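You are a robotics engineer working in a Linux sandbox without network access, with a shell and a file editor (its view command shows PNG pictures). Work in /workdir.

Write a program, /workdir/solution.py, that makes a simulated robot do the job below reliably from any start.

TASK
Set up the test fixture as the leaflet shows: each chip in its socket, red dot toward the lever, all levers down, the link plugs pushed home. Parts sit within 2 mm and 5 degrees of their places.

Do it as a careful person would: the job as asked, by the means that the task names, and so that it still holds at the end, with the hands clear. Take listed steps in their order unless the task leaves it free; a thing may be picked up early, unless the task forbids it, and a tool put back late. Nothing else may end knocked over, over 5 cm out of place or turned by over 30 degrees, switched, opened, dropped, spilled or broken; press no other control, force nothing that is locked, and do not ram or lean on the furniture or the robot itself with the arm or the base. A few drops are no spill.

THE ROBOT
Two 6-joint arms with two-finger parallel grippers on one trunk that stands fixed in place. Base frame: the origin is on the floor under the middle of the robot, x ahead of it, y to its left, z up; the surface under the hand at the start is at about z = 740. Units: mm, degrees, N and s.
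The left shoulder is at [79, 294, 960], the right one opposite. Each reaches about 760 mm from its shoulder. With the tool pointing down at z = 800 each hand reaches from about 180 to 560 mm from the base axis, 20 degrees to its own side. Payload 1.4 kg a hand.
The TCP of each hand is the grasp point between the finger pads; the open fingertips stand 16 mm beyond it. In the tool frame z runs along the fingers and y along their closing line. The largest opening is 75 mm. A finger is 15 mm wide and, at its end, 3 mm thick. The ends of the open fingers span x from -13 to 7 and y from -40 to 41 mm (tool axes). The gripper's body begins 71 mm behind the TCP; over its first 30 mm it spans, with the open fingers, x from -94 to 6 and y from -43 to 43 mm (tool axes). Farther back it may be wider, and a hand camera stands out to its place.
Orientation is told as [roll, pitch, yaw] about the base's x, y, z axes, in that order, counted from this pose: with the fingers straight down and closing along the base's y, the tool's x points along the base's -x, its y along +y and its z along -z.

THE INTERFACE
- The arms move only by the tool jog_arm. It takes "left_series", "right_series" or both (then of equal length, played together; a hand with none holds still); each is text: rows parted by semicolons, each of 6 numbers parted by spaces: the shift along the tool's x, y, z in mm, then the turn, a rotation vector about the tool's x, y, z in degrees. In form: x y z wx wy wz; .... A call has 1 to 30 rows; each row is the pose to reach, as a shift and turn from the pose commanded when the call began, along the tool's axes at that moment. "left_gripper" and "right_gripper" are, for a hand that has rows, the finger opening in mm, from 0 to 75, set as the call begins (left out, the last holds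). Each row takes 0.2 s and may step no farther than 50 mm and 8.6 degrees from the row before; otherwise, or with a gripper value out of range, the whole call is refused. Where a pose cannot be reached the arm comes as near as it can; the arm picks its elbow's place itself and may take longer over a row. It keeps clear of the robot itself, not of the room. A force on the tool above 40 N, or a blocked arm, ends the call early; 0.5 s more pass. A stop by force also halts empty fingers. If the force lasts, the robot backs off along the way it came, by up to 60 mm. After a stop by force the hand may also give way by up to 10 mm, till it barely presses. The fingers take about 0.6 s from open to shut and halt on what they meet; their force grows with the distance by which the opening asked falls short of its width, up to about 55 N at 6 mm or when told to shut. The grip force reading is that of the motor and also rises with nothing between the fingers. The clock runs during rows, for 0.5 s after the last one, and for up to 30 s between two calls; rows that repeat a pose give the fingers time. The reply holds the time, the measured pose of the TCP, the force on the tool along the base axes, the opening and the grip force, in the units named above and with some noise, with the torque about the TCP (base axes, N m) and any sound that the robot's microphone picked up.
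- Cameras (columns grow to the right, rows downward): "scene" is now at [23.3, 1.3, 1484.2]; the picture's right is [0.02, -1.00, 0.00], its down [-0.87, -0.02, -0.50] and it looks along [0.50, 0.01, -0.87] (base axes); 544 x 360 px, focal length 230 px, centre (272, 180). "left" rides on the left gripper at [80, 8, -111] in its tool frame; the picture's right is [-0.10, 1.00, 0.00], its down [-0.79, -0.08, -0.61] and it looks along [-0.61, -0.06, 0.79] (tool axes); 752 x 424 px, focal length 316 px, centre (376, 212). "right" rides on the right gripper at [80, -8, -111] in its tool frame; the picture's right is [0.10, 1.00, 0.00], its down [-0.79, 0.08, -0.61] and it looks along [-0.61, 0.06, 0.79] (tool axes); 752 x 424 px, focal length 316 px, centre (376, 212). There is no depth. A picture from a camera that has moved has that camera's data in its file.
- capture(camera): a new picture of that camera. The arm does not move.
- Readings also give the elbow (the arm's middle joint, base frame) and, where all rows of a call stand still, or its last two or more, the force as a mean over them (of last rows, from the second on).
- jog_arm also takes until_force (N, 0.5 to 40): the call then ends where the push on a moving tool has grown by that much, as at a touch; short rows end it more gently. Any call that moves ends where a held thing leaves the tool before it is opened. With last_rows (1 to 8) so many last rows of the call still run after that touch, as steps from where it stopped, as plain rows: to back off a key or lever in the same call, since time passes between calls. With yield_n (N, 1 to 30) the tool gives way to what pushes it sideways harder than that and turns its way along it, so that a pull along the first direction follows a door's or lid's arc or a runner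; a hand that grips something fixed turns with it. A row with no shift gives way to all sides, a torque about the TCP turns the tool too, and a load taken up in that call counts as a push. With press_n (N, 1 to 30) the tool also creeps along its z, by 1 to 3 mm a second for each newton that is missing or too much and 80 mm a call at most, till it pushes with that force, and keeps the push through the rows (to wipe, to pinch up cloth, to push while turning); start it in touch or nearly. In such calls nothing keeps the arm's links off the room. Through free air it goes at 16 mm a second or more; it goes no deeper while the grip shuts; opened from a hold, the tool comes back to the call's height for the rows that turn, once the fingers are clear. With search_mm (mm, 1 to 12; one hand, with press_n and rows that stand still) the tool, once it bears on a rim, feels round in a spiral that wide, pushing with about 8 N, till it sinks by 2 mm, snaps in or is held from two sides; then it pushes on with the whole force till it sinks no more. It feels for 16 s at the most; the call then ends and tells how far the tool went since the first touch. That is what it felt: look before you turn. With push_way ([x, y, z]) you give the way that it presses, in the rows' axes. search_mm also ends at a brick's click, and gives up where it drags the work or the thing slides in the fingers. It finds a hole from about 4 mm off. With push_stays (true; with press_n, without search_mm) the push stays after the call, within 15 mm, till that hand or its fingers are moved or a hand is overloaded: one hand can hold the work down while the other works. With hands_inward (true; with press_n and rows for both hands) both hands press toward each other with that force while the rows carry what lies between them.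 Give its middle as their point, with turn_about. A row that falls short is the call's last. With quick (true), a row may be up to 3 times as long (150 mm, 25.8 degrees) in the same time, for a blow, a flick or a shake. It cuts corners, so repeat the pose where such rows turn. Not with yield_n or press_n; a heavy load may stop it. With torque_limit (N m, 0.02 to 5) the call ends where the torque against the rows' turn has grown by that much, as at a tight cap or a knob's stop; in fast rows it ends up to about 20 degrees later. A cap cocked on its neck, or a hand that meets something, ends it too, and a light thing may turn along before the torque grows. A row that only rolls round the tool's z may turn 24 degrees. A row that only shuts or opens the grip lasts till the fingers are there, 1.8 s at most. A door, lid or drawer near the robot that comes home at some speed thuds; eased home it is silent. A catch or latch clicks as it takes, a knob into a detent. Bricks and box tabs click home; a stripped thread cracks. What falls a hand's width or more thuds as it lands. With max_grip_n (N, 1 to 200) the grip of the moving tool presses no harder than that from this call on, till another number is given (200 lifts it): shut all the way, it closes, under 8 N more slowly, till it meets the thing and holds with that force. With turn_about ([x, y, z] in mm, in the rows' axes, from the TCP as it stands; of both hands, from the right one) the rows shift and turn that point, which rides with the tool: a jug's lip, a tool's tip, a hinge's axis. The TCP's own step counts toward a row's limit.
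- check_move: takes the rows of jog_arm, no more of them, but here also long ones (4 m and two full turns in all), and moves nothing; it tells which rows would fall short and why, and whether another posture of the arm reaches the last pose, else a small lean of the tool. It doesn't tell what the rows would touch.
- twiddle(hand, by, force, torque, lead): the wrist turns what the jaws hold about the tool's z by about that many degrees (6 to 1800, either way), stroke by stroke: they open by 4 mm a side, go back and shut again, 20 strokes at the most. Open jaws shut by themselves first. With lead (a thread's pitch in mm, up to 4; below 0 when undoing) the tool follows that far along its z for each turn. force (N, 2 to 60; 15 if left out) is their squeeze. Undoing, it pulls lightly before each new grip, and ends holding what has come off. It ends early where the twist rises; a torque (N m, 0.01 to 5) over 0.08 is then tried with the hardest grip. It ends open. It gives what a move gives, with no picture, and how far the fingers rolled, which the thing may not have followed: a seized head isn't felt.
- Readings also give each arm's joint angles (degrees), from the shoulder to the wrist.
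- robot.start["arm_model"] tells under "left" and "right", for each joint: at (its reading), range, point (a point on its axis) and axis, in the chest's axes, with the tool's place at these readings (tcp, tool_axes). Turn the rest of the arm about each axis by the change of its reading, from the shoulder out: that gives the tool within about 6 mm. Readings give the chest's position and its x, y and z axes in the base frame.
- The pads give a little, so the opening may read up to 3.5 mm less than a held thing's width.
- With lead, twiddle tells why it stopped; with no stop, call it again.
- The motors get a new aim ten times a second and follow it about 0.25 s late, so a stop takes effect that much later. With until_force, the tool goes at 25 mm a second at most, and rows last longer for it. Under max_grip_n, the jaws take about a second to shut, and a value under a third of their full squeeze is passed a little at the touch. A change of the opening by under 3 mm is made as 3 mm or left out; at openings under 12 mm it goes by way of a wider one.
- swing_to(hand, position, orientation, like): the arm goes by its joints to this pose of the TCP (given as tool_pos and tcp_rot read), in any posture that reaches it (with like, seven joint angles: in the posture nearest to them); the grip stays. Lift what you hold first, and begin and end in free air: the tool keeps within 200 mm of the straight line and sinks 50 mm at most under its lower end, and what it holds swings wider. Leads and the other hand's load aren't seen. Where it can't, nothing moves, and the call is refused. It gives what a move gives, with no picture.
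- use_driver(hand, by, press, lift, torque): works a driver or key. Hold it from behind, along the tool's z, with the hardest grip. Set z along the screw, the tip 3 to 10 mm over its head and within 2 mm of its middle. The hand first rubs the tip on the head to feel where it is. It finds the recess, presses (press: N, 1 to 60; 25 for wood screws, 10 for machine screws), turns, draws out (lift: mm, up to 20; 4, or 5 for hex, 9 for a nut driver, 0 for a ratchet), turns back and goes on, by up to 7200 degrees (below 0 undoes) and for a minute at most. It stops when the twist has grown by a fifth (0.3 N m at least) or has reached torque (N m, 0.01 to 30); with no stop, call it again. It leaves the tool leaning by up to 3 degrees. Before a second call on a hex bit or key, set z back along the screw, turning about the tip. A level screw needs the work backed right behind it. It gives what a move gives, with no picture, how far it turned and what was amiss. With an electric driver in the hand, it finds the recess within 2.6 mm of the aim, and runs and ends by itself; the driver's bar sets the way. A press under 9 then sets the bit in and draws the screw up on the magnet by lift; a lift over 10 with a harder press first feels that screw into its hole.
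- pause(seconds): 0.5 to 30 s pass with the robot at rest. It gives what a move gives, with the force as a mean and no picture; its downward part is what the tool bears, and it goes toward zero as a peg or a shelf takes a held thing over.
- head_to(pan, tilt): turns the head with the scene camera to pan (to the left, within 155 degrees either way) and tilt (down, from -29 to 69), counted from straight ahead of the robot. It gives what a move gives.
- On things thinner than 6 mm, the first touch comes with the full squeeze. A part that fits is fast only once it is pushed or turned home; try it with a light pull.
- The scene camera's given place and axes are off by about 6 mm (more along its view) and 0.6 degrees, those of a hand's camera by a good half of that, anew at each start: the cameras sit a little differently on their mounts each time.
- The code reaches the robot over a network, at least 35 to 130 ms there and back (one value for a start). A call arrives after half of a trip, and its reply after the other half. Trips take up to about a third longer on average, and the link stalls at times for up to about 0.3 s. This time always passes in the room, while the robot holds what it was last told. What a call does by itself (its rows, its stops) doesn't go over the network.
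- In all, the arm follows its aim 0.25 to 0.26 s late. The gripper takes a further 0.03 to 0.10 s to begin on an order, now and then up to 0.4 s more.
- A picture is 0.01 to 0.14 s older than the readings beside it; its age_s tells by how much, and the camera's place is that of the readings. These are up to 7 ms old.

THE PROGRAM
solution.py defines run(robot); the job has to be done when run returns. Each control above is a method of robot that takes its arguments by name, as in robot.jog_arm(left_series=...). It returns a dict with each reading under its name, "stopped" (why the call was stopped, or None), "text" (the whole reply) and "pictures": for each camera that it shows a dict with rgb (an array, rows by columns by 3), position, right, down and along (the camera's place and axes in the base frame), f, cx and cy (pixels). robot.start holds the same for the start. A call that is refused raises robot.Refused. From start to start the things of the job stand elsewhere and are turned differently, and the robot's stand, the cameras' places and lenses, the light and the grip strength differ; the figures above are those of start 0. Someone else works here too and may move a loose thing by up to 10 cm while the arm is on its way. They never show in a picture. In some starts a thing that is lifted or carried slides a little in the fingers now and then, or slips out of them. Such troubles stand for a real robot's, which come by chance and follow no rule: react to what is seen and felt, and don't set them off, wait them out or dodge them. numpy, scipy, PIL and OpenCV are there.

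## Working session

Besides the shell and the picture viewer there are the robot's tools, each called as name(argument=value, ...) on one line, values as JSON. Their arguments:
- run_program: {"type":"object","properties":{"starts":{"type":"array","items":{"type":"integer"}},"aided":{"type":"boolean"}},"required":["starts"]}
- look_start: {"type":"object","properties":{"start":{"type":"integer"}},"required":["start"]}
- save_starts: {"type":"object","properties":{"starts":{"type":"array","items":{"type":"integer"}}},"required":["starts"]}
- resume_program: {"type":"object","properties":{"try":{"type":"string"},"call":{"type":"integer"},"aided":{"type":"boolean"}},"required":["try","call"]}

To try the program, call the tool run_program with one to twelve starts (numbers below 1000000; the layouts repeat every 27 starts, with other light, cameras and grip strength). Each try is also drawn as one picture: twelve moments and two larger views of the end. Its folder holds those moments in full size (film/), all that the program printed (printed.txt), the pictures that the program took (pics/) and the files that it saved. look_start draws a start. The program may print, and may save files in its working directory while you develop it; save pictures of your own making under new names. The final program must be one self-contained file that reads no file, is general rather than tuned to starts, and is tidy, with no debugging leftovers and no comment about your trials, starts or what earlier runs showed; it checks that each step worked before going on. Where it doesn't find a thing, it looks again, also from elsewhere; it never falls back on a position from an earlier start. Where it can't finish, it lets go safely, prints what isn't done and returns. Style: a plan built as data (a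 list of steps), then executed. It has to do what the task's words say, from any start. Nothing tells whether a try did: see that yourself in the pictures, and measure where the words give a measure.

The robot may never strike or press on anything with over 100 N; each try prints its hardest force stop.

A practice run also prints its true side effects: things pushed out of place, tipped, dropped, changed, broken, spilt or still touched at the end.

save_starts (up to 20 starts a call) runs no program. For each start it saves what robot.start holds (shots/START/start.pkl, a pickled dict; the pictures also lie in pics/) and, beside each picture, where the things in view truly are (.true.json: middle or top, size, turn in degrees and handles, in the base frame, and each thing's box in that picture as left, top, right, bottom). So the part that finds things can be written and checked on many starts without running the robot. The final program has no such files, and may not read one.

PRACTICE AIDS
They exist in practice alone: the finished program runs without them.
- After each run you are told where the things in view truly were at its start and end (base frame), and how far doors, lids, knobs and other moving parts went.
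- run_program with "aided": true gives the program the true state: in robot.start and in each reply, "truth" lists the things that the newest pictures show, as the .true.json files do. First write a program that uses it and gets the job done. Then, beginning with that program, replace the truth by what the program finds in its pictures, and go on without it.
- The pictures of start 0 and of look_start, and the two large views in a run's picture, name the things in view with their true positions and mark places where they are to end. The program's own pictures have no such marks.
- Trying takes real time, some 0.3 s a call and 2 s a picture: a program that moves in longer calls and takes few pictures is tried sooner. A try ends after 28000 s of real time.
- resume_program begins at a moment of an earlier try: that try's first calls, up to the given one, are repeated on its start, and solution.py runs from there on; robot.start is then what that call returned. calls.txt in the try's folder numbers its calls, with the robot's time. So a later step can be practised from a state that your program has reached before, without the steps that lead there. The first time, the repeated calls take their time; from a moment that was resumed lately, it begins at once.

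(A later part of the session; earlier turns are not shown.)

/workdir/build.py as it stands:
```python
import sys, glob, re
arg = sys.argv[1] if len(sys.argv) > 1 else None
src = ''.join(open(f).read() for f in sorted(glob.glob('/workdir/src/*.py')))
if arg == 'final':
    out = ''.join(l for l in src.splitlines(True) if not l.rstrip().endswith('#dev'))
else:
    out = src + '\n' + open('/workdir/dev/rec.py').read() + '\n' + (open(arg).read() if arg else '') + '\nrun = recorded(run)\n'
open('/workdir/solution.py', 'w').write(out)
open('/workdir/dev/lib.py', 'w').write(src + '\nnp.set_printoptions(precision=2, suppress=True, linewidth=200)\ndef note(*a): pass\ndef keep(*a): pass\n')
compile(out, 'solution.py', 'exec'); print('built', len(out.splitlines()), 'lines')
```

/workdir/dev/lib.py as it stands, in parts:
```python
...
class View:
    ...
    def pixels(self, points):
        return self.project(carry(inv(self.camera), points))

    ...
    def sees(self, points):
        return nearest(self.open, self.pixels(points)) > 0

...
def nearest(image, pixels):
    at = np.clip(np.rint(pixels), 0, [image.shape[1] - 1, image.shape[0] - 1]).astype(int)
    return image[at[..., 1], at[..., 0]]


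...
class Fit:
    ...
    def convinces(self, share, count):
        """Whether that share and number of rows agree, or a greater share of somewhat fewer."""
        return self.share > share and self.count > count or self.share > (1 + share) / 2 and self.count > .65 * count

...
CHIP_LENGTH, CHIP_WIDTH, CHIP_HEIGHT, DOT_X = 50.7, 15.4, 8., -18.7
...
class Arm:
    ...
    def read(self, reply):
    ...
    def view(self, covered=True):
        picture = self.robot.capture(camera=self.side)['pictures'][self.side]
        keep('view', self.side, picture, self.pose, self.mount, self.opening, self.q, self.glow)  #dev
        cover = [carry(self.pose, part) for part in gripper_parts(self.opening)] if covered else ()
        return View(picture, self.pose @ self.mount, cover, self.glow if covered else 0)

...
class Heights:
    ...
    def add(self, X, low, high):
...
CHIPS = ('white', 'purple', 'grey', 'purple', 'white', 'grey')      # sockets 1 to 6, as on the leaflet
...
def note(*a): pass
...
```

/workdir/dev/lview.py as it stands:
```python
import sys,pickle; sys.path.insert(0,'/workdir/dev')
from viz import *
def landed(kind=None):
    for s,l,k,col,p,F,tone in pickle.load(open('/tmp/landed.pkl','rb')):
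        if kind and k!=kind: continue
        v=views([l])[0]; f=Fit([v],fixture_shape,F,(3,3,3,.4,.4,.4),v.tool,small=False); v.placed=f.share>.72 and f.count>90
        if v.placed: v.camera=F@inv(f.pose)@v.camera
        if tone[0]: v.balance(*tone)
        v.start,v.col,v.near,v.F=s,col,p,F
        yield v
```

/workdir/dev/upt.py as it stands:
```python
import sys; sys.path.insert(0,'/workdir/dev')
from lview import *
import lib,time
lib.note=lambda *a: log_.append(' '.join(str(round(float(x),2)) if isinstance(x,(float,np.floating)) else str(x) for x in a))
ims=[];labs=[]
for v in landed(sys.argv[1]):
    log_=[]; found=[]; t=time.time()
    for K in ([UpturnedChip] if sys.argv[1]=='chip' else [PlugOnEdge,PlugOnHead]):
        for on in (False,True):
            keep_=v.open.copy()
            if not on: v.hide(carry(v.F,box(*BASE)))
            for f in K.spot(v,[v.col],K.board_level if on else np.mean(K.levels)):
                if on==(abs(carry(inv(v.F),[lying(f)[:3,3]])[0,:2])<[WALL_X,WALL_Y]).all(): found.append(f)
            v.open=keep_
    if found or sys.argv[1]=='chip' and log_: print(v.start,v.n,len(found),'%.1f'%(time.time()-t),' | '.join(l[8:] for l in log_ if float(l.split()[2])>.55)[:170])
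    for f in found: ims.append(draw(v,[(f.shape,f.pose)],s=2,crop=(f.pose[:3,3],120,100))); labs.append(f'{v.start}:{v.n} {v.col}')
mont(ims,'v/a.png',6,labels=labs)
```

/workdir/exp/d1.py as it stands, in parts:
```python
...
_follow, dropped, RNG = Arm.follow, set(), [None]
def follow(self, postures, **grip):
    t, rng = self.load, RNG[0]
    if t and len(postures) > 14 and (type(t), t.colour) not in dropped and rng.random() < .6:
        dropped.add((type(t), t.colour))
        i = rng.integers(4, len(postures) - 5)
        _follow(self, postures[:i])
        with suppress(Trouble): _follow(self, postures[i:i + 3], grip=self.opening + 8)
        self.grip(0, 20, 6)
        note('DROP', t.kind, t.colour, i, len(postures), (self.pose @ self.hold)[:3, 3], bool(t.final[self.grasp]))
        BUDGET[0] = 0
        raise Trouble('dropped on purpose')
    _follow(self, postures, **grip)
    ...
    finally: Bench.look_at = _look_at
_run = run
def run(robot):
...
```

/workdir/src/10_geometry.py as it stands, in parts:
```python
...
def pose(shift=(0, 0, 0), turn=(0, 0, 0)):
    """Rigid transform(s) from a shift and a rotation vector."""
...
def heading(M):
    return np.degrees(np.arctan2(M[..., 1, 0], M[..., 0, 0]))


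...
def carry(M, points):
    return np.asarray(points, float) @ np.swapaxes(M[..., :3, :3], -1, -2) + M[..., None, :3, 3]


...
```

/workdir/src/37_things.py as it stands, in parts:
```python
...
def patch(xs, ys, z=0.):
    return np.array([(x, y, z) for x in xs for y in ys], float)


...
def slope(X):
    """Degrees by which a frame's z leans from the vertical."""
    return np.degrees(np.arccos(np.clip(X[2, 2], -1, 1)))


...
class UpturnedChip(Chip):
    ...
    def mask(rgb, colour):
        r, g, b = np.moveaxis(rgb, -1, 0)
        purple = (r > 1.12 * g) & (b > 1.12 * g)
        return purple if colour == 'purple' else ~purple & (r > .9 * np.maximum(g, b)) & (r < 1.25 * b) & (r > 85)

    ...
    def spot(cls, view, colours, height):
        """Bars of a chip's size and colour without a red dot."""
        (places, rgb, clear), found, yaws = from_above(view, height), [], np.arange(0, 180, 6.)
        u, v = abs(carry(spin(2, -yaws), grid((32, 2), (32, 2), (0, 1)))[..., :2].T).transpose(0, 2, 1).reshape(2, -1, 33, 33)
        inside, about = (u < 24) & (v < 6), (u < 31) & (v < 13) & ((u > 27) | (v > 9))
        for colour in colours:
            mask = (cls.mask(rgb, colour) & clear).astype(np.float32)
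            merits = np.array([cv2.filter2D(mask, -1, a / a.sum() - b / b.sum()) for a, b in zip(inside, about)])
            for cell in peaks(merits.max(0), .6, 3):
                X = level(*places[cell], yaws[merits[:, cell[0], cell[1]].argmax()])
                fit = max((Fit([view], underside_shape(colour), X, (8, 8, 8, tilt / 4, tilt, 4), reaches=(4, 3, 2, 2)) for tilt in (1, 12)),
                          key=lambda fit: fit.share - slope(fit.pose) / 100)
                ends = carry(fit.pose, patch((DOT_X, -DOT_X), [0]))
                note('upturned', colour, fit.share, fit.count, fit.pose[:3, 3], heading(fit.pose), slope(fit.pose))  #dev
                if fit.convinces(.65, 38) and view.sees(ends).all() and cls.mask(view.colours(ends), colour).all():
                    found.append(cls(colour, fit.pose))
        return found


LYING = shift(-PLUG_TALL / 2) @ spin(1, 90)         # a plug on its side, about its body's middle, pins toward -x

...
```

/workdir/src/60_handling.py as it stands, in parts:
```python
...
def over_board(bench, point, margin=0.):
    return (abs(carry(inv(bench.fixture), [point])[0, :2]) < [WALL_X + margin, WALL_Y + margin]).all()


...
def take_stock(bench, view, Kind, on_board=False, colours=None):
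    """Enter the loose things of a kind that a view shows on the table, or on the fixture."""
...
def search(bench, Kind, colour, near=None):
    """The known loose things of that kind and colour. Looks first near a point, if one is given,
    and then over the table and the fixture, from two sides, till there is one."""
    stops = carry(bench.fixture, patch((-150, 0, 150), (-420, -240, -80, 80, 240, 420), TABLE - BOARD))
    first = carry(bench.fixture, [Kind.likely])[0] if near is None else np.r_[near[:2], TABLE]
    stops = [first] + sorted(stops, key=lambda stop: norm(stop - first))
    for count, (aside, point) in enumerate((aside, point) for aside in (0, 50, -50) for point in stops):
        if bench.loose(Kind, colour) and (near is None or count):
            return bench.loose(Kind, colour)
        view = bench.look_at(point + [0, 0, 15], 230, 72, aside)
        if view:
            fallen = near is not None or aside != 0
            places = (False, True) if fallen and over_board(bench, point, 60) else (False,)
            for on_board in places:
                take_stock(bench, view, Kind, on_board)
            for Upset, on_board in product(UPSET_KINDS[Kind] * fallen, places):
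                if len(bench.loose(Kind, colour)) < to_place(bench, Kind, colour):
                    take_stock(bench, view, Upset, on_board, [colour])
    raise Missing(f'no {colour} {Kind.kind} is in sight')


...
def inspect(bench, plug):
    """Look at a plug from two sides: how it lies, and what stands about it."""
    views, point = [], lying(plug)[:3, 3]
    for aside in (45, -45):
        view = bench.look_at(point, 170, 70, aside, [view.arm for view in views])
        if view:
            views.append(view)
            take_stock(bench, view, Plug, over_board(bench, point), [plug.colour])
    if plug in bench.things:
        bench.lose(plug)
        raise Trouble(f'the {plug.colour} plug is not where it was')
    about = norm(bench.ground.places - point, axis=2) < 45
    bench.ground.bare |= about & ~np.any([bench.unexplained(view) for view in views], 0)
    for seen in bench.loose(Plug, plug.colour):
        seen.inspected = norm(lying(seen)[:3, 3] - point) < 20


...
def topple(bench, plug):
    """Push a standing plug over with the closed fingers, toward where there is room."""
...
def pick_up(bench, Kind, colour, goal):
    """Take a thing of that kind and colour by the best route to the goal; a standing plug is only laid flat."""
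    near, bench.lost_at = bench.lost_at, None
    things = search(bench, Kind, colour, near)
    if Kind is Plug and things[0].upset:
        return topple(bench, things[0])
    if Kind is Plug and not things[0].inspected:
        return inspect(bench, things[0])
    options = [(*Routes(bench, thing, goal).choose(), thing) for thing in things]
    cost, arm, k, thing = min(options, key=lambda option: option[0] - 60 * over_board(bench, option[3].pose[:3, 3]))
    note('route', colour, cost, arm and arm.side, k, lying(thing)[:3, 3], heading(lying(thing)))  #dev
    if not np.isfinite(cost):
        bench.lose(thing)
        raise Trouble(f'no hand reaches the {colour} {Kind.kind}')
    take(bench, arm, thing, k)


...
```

```bash
cd /workdir && cat src/35_shapes.py && sed -n 1,203p src/30_vision.py
```

```text
# ---------------------------------------------------------------- shapes
# Fixture frame: the middle of the board's top, x from the levers to the jacks, y along the row.

BOARD = 773.6
STATIONS = 125. - 50 * np.arange(6)
SOCKET_X, SOCKET_TOP, JACK_X, WALL_X, WALL_Y = -25.6, 11., 55., 85., 160.
PADS = {0: (1, 0, .2), 2: (1, .6, .3), 3: (.3, .1, 1), 5: (1, .6, 1)}
BASE = (-WALL_X, -WALL_Y, TABLE - BOARD), (WALL_X, WALL_Y, 0)       # a box: its low and its high corner
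SOCKETS = [((-60.5, y - 11, 0), (4.2, y + 11, SOCKET_TOP - .3)) for y in STATIONS]
BRIGHTER, DARKER = (1, 1, 1), (-1, -1, -1)


def board_features():
    rows = []
    for k, y in enumerate(STATIONS):
        if k in PADS:
            rows.append(rectangle(JACK_X, y, 0, 11.3, 20.2, PADS[k], 3, 2))
        rows += [circle(JACK_X, y + side * 9.5, .4, 2.3, DARKER) for side in (-1, 1)]
        rows.append(rectangle(-71, y + 4.5, 0, 5.2, 6.8, (1, .4, 1), 3, 1.5))
        rows.append(rectangle(-28.15, y, SOCKET_TOP, 32.7, 11.3, BRIGHTER, 4, 2))
    return np.vstack(rows)


BOARD_FEATURES = board_features()


def fixture_shape(eye, boxes=SOCKETS):
    """boxes: what stands on the board."""
    faces_eye = eye[1] < -156, eye[0] > 81, eye[1] > 156, eye[0] < -81
    outline = np.vstack([BOARD_FEATURES] + [rectangle(0, 0, -1.6 * shown, 81, 156, (-.5, 0, -1) if k == 1 else (-1, -.5, -1), 5, 12, [k])
                                            for k, shown in enumerate(faces_eye)])
    return outline[~behind(eye, outline[:, :3], boxes)]


# Tool frame; y counts from the finger's pad.
FINGER_EDGE = np.array([(-43.47, 1.9, -26.79), (-28.33, .89, -9.8), (-17.98, .18, 1.57), (-5.29, .12, 15.36), (5.01, .18, 15.59),
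                        (5.98, 2.54, 15.39), (5.85, 7.48, -11.72), (6.01, 14.59, -29.02), (5.96, 21.96, -46.45)])
FINGER_SLICES = ((15.6, -5.3, 2.6), (-11.7, -30, 7.5), (-38, -60, 18), (-47, -95, 23), (-63, -95, 23))     # z, rear x, thickness
BODY = box((-94, -44, -125), (7, 44, -62))
CAMERA = box((-12.5, -12.5, -25), (12.5, 12.5, 0))


def finger_outline(opening):
    rows = []
    for side in (1, -1):
        corners = (FINGER_EDGE + [0, opening / 2, 0]) * [1, side, 1]
        corners = corners[::-side]
        rows += [edge(a, b, DARKER, 2.5, .15 * norm(b - a)) for a, b in zip(corners, corners[1:])]
    return np.vstack(rows)


def gripper_parts(opening):
    """Convex parts of the fingers and the gripper's body."""
    return [np.array([(x, side * (opening / 2 + y), z) for z, rear, thick in pair for x in (rear, 6) for y in (0, thick)])
            for pair in zip(FINGER_SLICES, FINGER_SLICES[1:]) for side in (1, -1)] + [BODY]


# Chip frame: the middle of its top, the red dot toward -x.
CHIP_LENGTH, CHIP_WIDTH, CHIP_HEIGHT, DOT_X = 50.7, 15.4, 8., -18.7
CHIP_LOOKS = {'white': ((1, .5, .5), (0, -.3, -1), (0, -1, -1)),      # colour change at the rim, the lid and the dot
              'purple': ((1, -.3, .3), (.5, 1, -.2), (1, 0, -.7)),
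              'grey': ((1, .1, .1), (1, 1, 1), (1, -.5, -.5))}


def chip_shape(colour):
    rim, lid, dot = CHIP_LOOKS[colour]
    a, b = CHIP_LENGTH / 2, CHIP_WIDTH / 2
    top = np.vstack([rectangle(0, 0, 0, a, b, rim, 2.5, 1, (0, 2)), rectangle(0, 0, .35, 6.3, 5.8, lid, 2),
                     circle(DOT_X, 0, 0, 2.9, dot, 12)])

    def shape(eye):
        far, near = -2.8 * (eye[0] > a), -2.8 * (eye[0] < -a)
        return np.vstack([top, edge((a, -b, far), (a, b, far), rim, 1.5), edge((-a, b, near), (-a, 2, near), rim, 1.5),
                          edge((-a, -2, near), (-a, -b, near), rim, 1.5)])
    return shape


def underside_shape(colour):
    """A chip on its back, about the middle of its underside."""
    outline = rectangle(0, 0, 0, CHIP_LENGTH / 2, CHIP_WIDTH / 2 - .3, CHIP_LOOKS[colour][0], 2)
    return lambda eye: outline


# Plug frame: the middle of the face with the pins, which point along -z and stand apart in y.
PLUG_THICK, PLUG_WIDE, PLUG_TALL, PIN_LENGTH, PIN_Y, ROUNDING = 13., 30., 26., 16., 9.5, 2.5
PLUG_LOOKS = {'red': (1, -.6, -.6), 'yellow': (1, .4, -1), 'blue': (-1, -.6, 1), 'white': (1, .6, .3)}


def plug_shape(colour):
    """The plug as rods along its rounded edges and its pins; each rod is listed in both directions."""
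    middle, half = np.array([0, 0, PLUG_TALL / 2]), np.array([PLUG_THICK, PLUG_WIDE, PLUG_TALL]) / 2
    corners = box(ROUNDING - half, half - ROUNDING)
    rims = np.vstack([edge(middle + a, middle + b, PLUG_LOOKS[colour], 2, .3) for a in corners for b in corners if (a != b).sum() == 1])
    pins = np.vstack([edge((0, y, z - 7), (0, y, -z - 7), (1, .5, .3), 2, .3) for y in (-PIN_Y, PIN_Y) for z in (6, -6)])
    pin_boxes = [((-2.5, y - 2.5, -PIN_LENGTH), (2.5, y + 2.5, 0)) for y in (-PIN_Y, PIN_Y)]

    def shape(eye):
        off_rims, off_pins = (np.pad(unit(np.cross(rows[:, 3:6], eye - rows[:, :3])), ((0, 0), (0, 6))) for rows in (rims, pins))
        outer = (off_rims[:, :3] * (rims[:, :3] - middle) > -1e-6).all(1)
        body, rods = (rims + ROUNDING * off_rims)[outer], pins + 1.8 * off_pins
        return np.vstack([body[~behind(eye, body[:, :3], pin_boxes)], rods[~behind(eye, rods[:, :3], [(middle - half, middle + half)])]])
    return shape

# ---------------------------------------------------------------- fitting outlines to pictures
# An outline is an array of rows: a point, the edge's direction (the inside lies to its left), and
# the change of colour from the outside to the inside.

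class View:
    """A picture and its camera's pose. cover lists convex bodies that hide part of it; glow tells
    by how many pixels bright areas spread into dark ones at full contrast."""

    def __init__(self, picture, camera, cover=(), glow=.8):
        self.rgb = picture['rgb'].astype(np.float32)
        self.soft = self.plain = cv2.GaussianBlur(self.rgb, (0, 0), .6)
        self.f, self.centre = picture['f'], np.array([picture['cx'] - .5, picture['cy'] - .5])
        self.camera, self.glow = camera, glow
        self.open = np.zeros(self.rgb.shape[:2], np.uint8)
        self.open[4:-4, 4:-4] = 1
        for corners in cover:
            self.hide(corners)

    def hide(self, corners):
        hull = cv2.convexHull(np.clip(np.rint(self.pixels(corners)), -9999, 9999).astype(np.int32))
        cv2.fillConvexPoly(self.open, hull, 0)
        cv2.polylines(self.open, [hull], True, 0, 5)

    def project(self, Q):
        return Q[..., :2] / np.maximum(Q[..., 2:], 1.) * self.f + self.centre

    def pixels(self, points):
        return self.project(carry(inv(self.camera), points))

    def on_level(self, pixels, z):
        """Where the rays of these pixels come down to height z."""
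        pixels = np.asarray(pixels, float)
        rays = np.concatenate([(pixels - self.centre) / self.f, np.ones(pixels.shape[:-1] + (1,))], -1)
        rays = rays @ self.camera[:3, :3].T
        return self.camera[:3, 3] + rays * (z - self.camera[2, 3]) / np.minimum(rays[..., 2:], -1e-3)

    def sees(self, points):
        return nearest(self.open, self.pixels(points)) > 0

    def colours(self, points):
        return nearest(self.plain, self.pixels(points)[self.sees(points)])

    def colour(self, points):
        """Median colour of those points that are in sight, or None."""
        return np.median(self.colours(points), 0) if self.sees(points).any() else None

    def balance(self, greys, table):
        """Take out the camera's cast, paleness and brightness, given samples of how it shows greys and the table."""
        greys = np.log(np.array(greys) + 4)
        logs, table = (np.log(rgb + 4) - np.median(greys - greys[:, 1:2], 0) for rgb in (self.soft, np.array(table)))
        light, tint = logs.mean(2, keepdims=True), np.clip(np.median(table[:, 2] - table[:, 0]), .1, .45)
        self.plain = (150 * np.exp(light - np.median(table.mean(1)) + (logs - light) * .26 / tint)).astype(np.float32)

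    def edges(self, X, outline):
        """Pixels and inward normals of an outline at the pose(s) X."""
        M = inv(self.camera) @ X
        at = self.project(carry(M, outline[:, :3]))
        along = unit(self.project(carry(M, outline[:, :3] + .1 * outline[:, 3:6])) - at)
        return at, along[..., ::-1] * [1, -1]


def nearest(image, pixels):
    at = np.clip(np.rint(pixels), 0, [image.shape[1] - 1, image.shape[0] - 1]).astype(int)
    return image[at[..., 1], at[..., 0]]


def blobs(mask, least):
    """Pixel lists of a mask's connected parts, the largest first."""
    count, labels, stats, _ = cv2.connectedComponentsWithStats(mask.astype(np.uint8))
    found = []
    for k in 1 + np.argsort(-stats[1:, 4]):
        x, y, w, h, area = stats[k]
        if area >= least:
            found.append(np.argwhere(labels[y:y + h, x:x + w] == k)[:, ::-1] + [x, y])
    return found


def sample(image, pixels):
    grid = pixels.astype(np.float32).reshape(len(pixels), -1, 2)
    return cv2.remap(image, grid, None, cv2.INTER_LINEAR, borderMode=cv2.BORDER_REPLICATE).reshape(
        pixels.shape[:-1] + image.shape[2:])


def edge(a, b, change, step=3., trim=1.):
    a, b = np.array(a, float), np.array(b, float)
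    length = norm(b - a)
    count = max(1, round((length - 2 * trim) / step))
    at = trim + (np.arange(count) + .5) * (length - 2 * trim) / count
    return np.c_[a + at[:, None] * unit(b - a), np.tile(np.r_[unit(b - a), unit(np.array(change, float))], (count, 1))]


def rectangle(x, y, z, half_x, half_y, change, step=3., trim=1., sides=(0, 1, 2, 3)):
    c = [(x + i * half_x, y + j * half_y, z) for i, j in ((-1, -1), (1, -1), (1, 1), (-1, 1), (-1, -1))]
    return np.vstack([edge(c[k], c[k + 1], change, step, trim) for k in sides])


def circle(x, y, z, radius, change, count=8):
    a = np.arange(count) * 2 * np.pi / count
    return np.c_[x + radius * np.cos(a), y + radius * np.sin(a), np.full(count, z), -np.sin(a), np.cos(a), 0 * a,
                 np.tile(unit(np.array(change, float)), (count, 1))]


def box(low, high):
    return np.array([(x, y, z) for x in (low[0], high[0]) for y in (low[1], high[1]) for z in (low[2], high[2])], float)


def behind(eye, points, boxes):
    """Which points are hidden from the eye by any of the boxes (each a low and a high corner)."""
    way = points - eye
    way = np.where(abs(way) < 1e-9, 1e-9, way)
    crossings = (np.array(boxes, float)[:, :, None] - eye) / way
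    enter, leave = crossings.min(1).max(2), crossings.max(1).min(2)
    return ((enter < leave) & (enter < 1 - .6 / norm(way, axis=1)) & (leave > 0)).any(0)


def in_sight(view, shape, X):
    """The part of a shape's outline that the view shows; a shape maps an eye's place to an outline."""
    outline = shape((inv(X) @ view.camera)[:3, 3])
    return outline[view.sees(carry(X, outline[:, :3]))]


def grid(*ranges):
    """All combinations of (reach, step) ranges about zero."""
    axes = [np.arange(-round(reach / step), round(reach / step) + 1) * step for reach, step in ranges]
    return np.stack(np.meshgrid(*axes, indexing='ij'), -1).reshape(-1, len(axes))


def match(view, outline, poses, blur, limit=30.):
    """How well the picture's edges agree with an outline at each of many poses."""
    image = cv2.GaussianBlur(view.rgb, (0, 0), blur)
    slopes = np.dstack([cv2.Sobel(image, -1, 1, 0), cv2.Sobel(image, -1, 0, 1)]) * (blur / 3.2) * view.open[..., None]
    scores = []
    for some in np.array_split(poses, 1 + len(poses) * len(outline) // 200000):
        at, inward = view.edges(some, outline)
        slope = np.einsum('pnkc,nc->pnk', nearest(slopes, at).reshape(at.shape[:2] + (2, 3)), outline[:, 6:9])
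        scores.append(np.clip((slope * inward).sum(-1), -limit, limit).mean(1))
    return np.concatenate(scores)


def trace(view, X, outline, reach, adapt=False):
    """For each row the strongest fitting edge within reach pixels: its place, normal, weight and
    contrast. With adapt, the change of colour is taken from the picture itself."""
    at, inward = view.edges(X, outline)
    steps = np.arange(-reach - 1, reach + 1.01, .5)
    strip = (at[:, None, None] + steps[:, None, None] * inward[:, None, None]
             + np.array([-1, 0, 1.])[:, None] * (inward[:, ::-1] * [1, -1])[:, None, None])
    profile, change = sample(view.soft, strip).mean(2), outline[:, 6:9]
    if adapt:
        change = unit(profile[:, -3:].mean(1) - profile[:, :3].mean(1) + 20 * change)
    slope = np.einsum('nsc,nc->ns', profile[:, 2:] - profile[:, :-2], change)
    middle, steps = slope[:, 1:-1], steps[2:-2]
    peaks = (middle >= slope[:, :-2]) & (middle > slope[:, 2:]) & (middle > 4)
    merit = np.where(peaks, middle * np.exp(-.5 * (steps / (.7 * reach)) ** 2), 0)
    best, rows = merit.argmax(1), np.arange(len(outline))
    a, b, c = slope[rows, best], slope[rows, best + 1], slope[rows, best + 2]
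    found = merit[rows, best] > 0
    outside, inside = (profile[rows, np.clip(best + 2 + k, 0, len(steps) + 3)] for k in (-3, 3))
    shares = np.maximum((inside - outside) * change, 1e-3)
    contrast = (shares * (inside - outside) / (inside + outside + 1)).sum(1) / shares.sum(1)
    off = found * (steps[best] + .25 * (a - c) / np.minimum(a - 2 * b + c, -1e-6) + view.glow * contrast)
    return at + off[:, None] * inward, inward, found * np.minimum(b / 20, 1), contrast


class Fit:
    """A shape fitted to views, beginning at start. It is expected at the pose guess, give or take
    doubt (three shifts, three turns) along the axes of the frame about. Gives the pose, the share
    and the number of outline rows that agree, and what the pictures tell in that frame. The edges
    of a small thing count for less, and may stand against any background."""

    def __init__(self, views, shape, guess, doubt, about=None, start=None, reaches=(8, 6, 4, 3, 2), small=True):
        about = guess if about is None else about
        local = inv(about) @ guess
        change = np.eye(4) if start is None else inv(about) @ start @ inv(local)
        prior = 1 / np.array(doubt, float) ** 2
        self.pose, self.share, self.count, self.information = guess, 0., 0, np.zeros((6, 6))
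        for reach in reaches:
            X = about @ change @ local
            outlines = [(view, in_sight(view, shape, X)) for view in views]
            traces = [(view, rows[:, :3], *trace(view, X, rows, reach, small and reach < 3)) for view, rows in outlines if len(rows) >= 8]
            if not traces:
                return
            for _ in range(4):
                miss, J, weight, contrast = map(np.concatenate, zip(*(self.misses(about, change @ local, *each) for each in traces)))
                W = weight / (1 + (miss / (.4 * reach)) ** 2) ** 2 / (2. if small else .7) ** 2
                information = J.T @ (J * W[:, None])
                step = -np.linalg.solve(information + np.diag(prior), J.T @ (W * miss) + prior * parts(change))
                change = pose(step[:3], step[3:]) @ change
        agree = (weight > .3) & (abs(miss) < 1)
        self.pose, self.share, self.count, self.information = about @ change @ local, agree.mean(), agree.sum(), information
        self.glow = views[0].glow + (W * miss * contrast).sum() / ((W * contrast ** 2).sum() + 30)

    def convinces(self, share, count):
        """Whether that share and number of rows agree, or a greater share of somewhat fewer."""
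        return self.share > share and self.count > count or self.share > (1 + share) / 2 and self.count > .65 * count

    @staticmethod
    def misses(about, X, view, points, target, inward, weight, contrast):
        seen, P = inv(view.camera) @ about, carry(X, points)
        Q = carry(seen, P)
        pull = np.c_[inward, -(inward * Q[:, :2]).sum(1) / Q[:, 2]] * view.f / Q[:, 2:] @ seen[:3, :3]
        return ((view.project(Q) - target) * inward).sum(1), np.c_[pull, np.radians(np.cross(P, pull))], weight, contrast
```

```bash
cd /workdir && python3 - <<'E'
import re
p='src/37_things.py'; s=open(p).read()
old=s[s.index("                ends = carry(fit.pose, patch((DOT_X, -DOT_X), [0]))"):s.index("                    found.append(cls(colour, fit.pose))\n        return found\n\n\nLYING")]
new='''                ends = carry(fit.pose, patch((DOT_X, -DOT_X, 30, -30), [0]))
                note('upturned', colour, fit.share, fit.count, fit.pose[:3, 3], heading(fit.pose), slope(fit.pose))  #dev
                if (fit.convinces(.65, 38) if colour == 'purple' else fit.count > 49) and view.sees(ends[:2]).all() and (
                        cls.mask(nearest(view.plain, view.pixels(ends)), colour) == [True, True, False, False]).all():
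'''
s=s.replace(old,new); open(p,'w').write(s)
E
python3 build.py && timeout 550 python3 dev/upt.py chip
```

```text
built 1996 lines
100 60 0 0.3  white 0.84 48 [ 566.12 -310.51  780.06] 29.6 0.06 |  white 0.6 36 [425.41 -85.42 779.97] 89.71 0.69
100 63 0 0.3  white 0.73 44 [410.11  -0.03 781.46] 90.03 0.0
100 174 0 0.3  grey 0.97 58 [351.64 -91.12 752.79] 151.64 3.31
100 231 0 0.3  purple 0.97 58 [369.88  35.94 751.7 ] 121.12 3.54 |  purple 0.8 48 [361.5   41.43 772.28] 120.35 1.11
101 58 0 0.3  white 0.72 43 [ 733.53 -102.36  746.67] 88.59 0.15
101 61 1 0.3  white 0.97 58 [488.6  105.26 744.52] 74.1 0.19 |  white 0.8 48 [500.38 470.65 748.3 ] -0.89 0.1 |  white 0.67 32 [407.82 474.26 746.71] -0.19 0.04 |  white 0.8 48 [629.1
101 157 1 0.3  purple 0.82 49 [475.04 -17.48 778.33] -3.95 0.13
101 159 1 0.3  purple 0.82 49 [475.59 -17.09 777.23] 175.06 0.0
101 460 0 0.3  grey 0.96 55 [ 400.12 -100.65  748.84] 151.34 0.02 |  grey 0.65 39 [360.46 129.39 745.83] 12.52 2.05 |  grey 0.7 42 [494.53 -92.21 781.31] -1.86 4.11 |  grey 0.8 48 [ 42
101 462 0 0.3  grey 0.77 46 [642.18 105.41 745.77] 25.18 1.26 |  grey 0.96 46 [397.3  -99.2  751.62] 152.31 0.01
104 168 1 0.3  purple 0.83 50 [374.6  304.19 751.08] 28.71 2.02
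104 170 1 0.3  purple 0.95 53 [374.96 304.9  749.29] 27.09 1.12
104 247 0 0.3  grey 0.82 49 [494.23  47.82 782.06] -0.49 2.67
104 249 0 0.3  grey 0.58 30 [500.86 304.18 750.35] 22.51 0.0 |  grey 0.86 48 [540.6  198.69 782.4 ] -0.28 0.01 |  grey 0.89 47 [481.1  198.72 781.93] -0.36 0.0 |  grey 0.98 42 [493.89 
108 54 0 0.3  white 0.66 29 [731.63 155.36 745.78] 8.46 0.02 |  white 0.57 24 [669.64 148.74 780.64] 8.26 0.02
108 56 0 0.3  white 0.8 40 [665.12 -44.3  747.17] 96.0 0.94 |  white 0.91 42 [ 495.96 -124.23  780.49] 0.08 2.14 |  white 0.87 48 [ 477.87 -176.12  780.58] 0.33 0.03
108 171 0 0.3  purple 0.97 58 [368.52 109.73 749.92] 119.45 0.07 |  purple 0.8 48 [361.63 109.03 771.88] 120.35 2.62
108 307 0 0.3  grey 0.98 59 [352.2   77.22 752.18] 40.97 3.34 |  grey 0.82 49 [477.88 -50.57 790.22] 1.15 0.23 |  grey 0.7 42 [352.83  67.78 774.02] 41.3 2.51 |  grey 0.82 49 [415.25  
108 309 0 0.3  grey 1.0 60 [349.26  76.31 753.11] 40.17 2.85
109 53 0 0.3  white 0.67 34 [488.83 268.37 744.86] -1.78 0.02 |  white 1.0 39 [487.18 301.91 744.42] -1.09 0.03 |  white 1.0 46 [475.32 263.96 771.47] -2.07 0.04
109 55 0 0.3  white 0.94 30 [491.28 299.32 744.  ] -0.95 1.45 |  white 0.86 25 [438.24 305.54 779.07] -1.42 0.0
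109 121 0 0.3  purple 0.72 43 [458.53 144.45 780.44] 82.07 0.04
109 123 0 0.3 
109 196 0 0.3 
109 200 0 0.3  grey 0.62 37 [487.74 299.24 745.82] -0.27 1.81 |  grey 0.67 40 [501.   361.76 747.23] -2.58 0.14 |  grey 0.92 55 [479.75 224.34 746.1 ] 171.54 3.39
95 181 1 0.3  purple 0.82 49 [349.31  58.8  747.39] 144.47 0.02
95 183 1 0.3  purple 0.83 50 [348.53  59.01 751.41] 145.11 0.01
95 284 0 0.3  grey 0.59 30 [ 549.15 -316.07  744.45] 0.07 0.02 |  grey 0.58 35 [712.53 -33.17 746.47] 107.47 8.65 |  grey 0.98 49 [481.26  15.22 783.97] 0.43 2.38 |  grey 0.77 46 [489
95 286 1 0.3  grey 0.98 53 [ 308.96 -117.11  742.38] 73.08 0.02 |  grey 0.66 33 [ 327.72 -117.13  778.36] 72.49 1.67 |  grey 0.81 26 [ 753.97 -136.54  781.69] 0.25 0.01
97 79 0 0.3  purple 0.71 34 [518.51 179.17 749.19] 11.04 1.74
97 81 0 0.3  purple 0.97 56 [513.71 178.91 752.94] 9.36 2.49
97 124 0 0.3  grey 0.95 54 [546.9  103.2  784.79] 151.76 2.1
97 127 0 0.3  grey 0.65 31 [729.3  -18.23 748.03] 89.08 0.11 |  grey 0.93 51 [544.81 106.4  786.17] 150.98 2.14
97 251 1 0.3  white 0.98 59 [352.66  60.22 743.39] 88.64 0.02 |  white 0.62 33 [666.58  88.44 782.31] 90.07 2.49
97 253 1 0.3  white 0.97 58 [352.67  60.18 743.44] 88.55 0.01 |  white 0.92 47 [415.73  58.4  779.64] 89.82 0.0
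98 91 0 0.3  purple 0.96 53 [524.03  56.81 748.33] 156.52 1.92
98 94 0 0.3  purple 0.82 49 [494.18  89.25 778.26] 155.42 2.73 |  purple 0.67 40 [464.67 224.64 766.99] 13.07 0.72
98 169 1 0.3  grey 0.95 57 [554.73 217.73 747.87] 21.07 0.02 |  grey 1.0 60 [583.7  149.31 753.12] 13.05 2.71 |  grey 0.98 59 [575.27 154.95 772.23] 10.14 7.36 |  grey 0.65 39 [832.32
98 172 0 0.3  grey 0.65 39 [555.83 222.92 747.01] 24.12 0.33 |  grey 0.77 46 [610.88 158.04 748.78] 10.71 8.89 |  grey 0.57 34 [631.36 153.11 781.21] 8.95 0.02
98 318 1 0.3  white 1.0 60 [556.28 222.39 745.8 ] 21.76 0.1 |  white 0.97 58 [387.4  120.27 749.15] 113.6 0.0 |  white 0.6 36 [519.03 210.78 780.22] 21.3 6.95 |  white 0.89 48 [ 412.3
```

View /workdir/v/a.png

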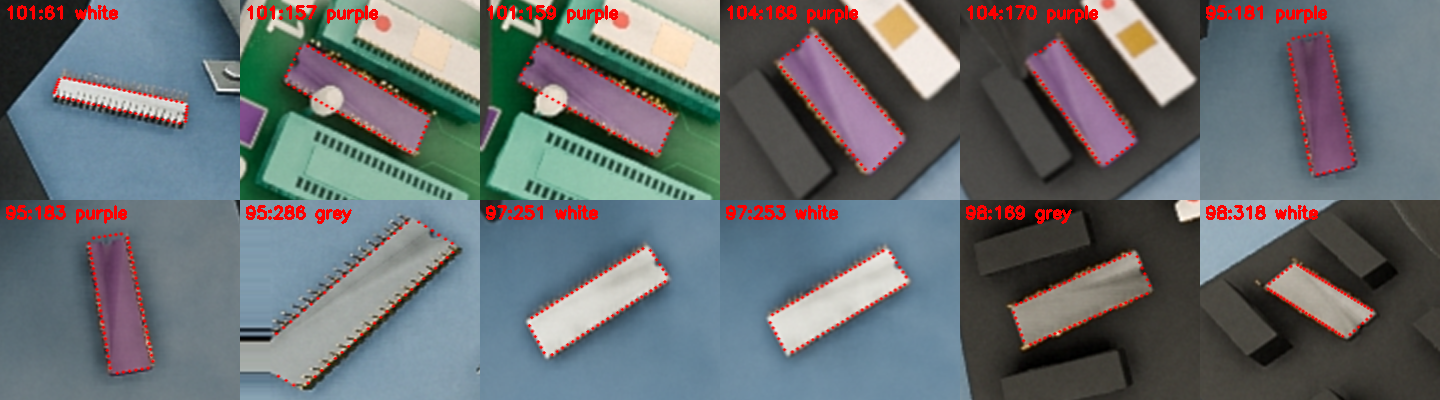

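```bash
cd /workdir && cp v/a.png v/c.png && timeout 570 python3 dev/upt.py plug
```

```text
109 698 2 1.0 ge red 0.76 29 [670.06  46.57 755.16] -178.42 | ge red 1.0 28 [550.44 150.62 785.62] -94.32 | ad red 0.95 42 [672.19  45.77 752.9 ] 177.84 | ad red 0.72 26 [550.22 152.43
109 700 1 0.9 ge red 0.75 44 [669.71  46.48 755.15] 179.94 | ad red 0.58 42 [670.53  44.31 753.36] 166.9
109 727 1 2.4 ge blue 0.89 55 [ 540.14 -198.5   754.42] -149.71
109 729 1 2.2 ge blue 0.95 59 [ 540.16 -198.53  754.23] -149.32 | ad blue 0.62 45 [ 542.05 -197.92  752.79] -151.91
95 672 2 1.5 ge yellow 0.93 54 [677.8   23.07 755.6 ] 166.36 | ge yellow 0.65 37 [646.45  31.51 785.04] 161.13 | ad yellow 0.7 51 [680.05  22.19 753.85] 164.12
```

View /workdir/v/a.png

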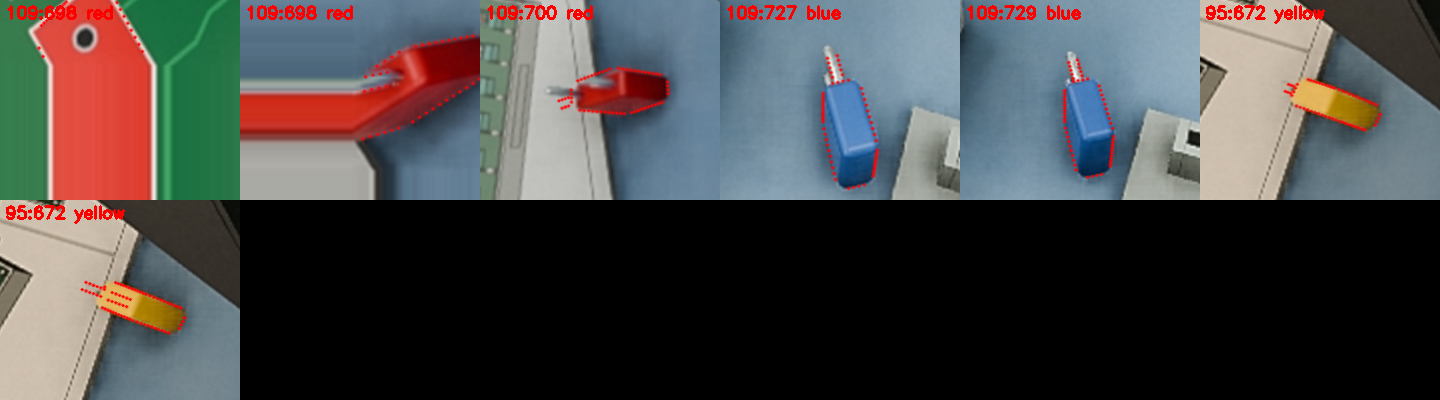

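```bash
cd /workdir && python3 - <<'E'
p='src/60_handling.py'; s=open(p).read()
s=s.replace('''    if Kind is Plug and things[0].upset:
        return topple(bench, things[0])
    if Kind is Plug and not things[0].inspected:
        return inspect(bench, things[0])
''','''    if Kind is Plug and not things[0].inspected:
        return inspect(bench, things[0])
    if Kind is Plug and things[0].upset:
        return topple(bench, things[0])
''')
s=s.replace("take_stock(bench, view, Plug, over_board(bench, point), [plug.colour])","take_stock(bench, view, type(plug), over_board(bench, point), [plug.colour])")
s=s.replace('''            fallen = near is not None or aside != 0
            places = (False, True) if fallen and over_board(bench, point, 60) else (False,)
''','''            fallen = near is not None or aside != 0
            places = (False, True) if fallen and over_board(bench, point, 60) else (False,)
''')
open(p,'w').write(s)
s=open('exp/d1.py').read()
s=s.replace("(type(t), t.colour) not in dropped and rng.random() < .6:\n        dropped.add((type(t), t.colour))","STEP[0] not in dropped and not t.upset:\n        dropped.add(STEP[0])")
s=s.replace("_run = run","""STEP = [0]
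_put_chip = put_chip
def put_chip(bench, k, colour):
    STEP[0] = k
    _put_chip(bench, k, colour)
def make_plan(bench):
    return [(f'{colour} chip in socket {k + 1}', put_chip, (k, colour), None) for k, colour in enumerate(CHIPS)][:4]
_run = run""")
open('exp/d2.py','w').write(s)
E
python3 build.py exp/d2.py; cat dev/o.sh; cat dev/show.py
```

```text
built 2035 lines
#!/bin/bash
# o.sh RUN a b [exclude-regex]
awk -F'[][]' -v a=$2 -v b=$3 '$2>=a && $2<=b' /workdir/runs/$1/out.txt | grep -v "${4:-sight\|settled}" | sed 's/  */ /g; s/\[ /[/g' | cut -c1-150
import sys; sys.path.insert(0,'/workdir/dev')
from viz import *
run=sys.argv[1]; ns=[int(a) for a in sys.argv[2].split(',')]
s=float(sys.argv[3]) if len(sys.argv)>3 else 2
w,h=(int(a) for a in sys.argv[4].split('x')) if len(sys.argv)>4 else (240,170)
V=[v for v in views(run,ns if len(ns)!=2 else range(ns[0],ns[1]+1)) if v.side!='scene']
ims=[draw(v,s=s,crop=(carry(v.tool,[(0,0,18)])[0],w,h) if w<700 else None) for v in V]
mont(ims,'v/a.png',max(1,int(1500//(w*s))),labels=[f'{v.n} {v.side[0]}' for v in V])
```

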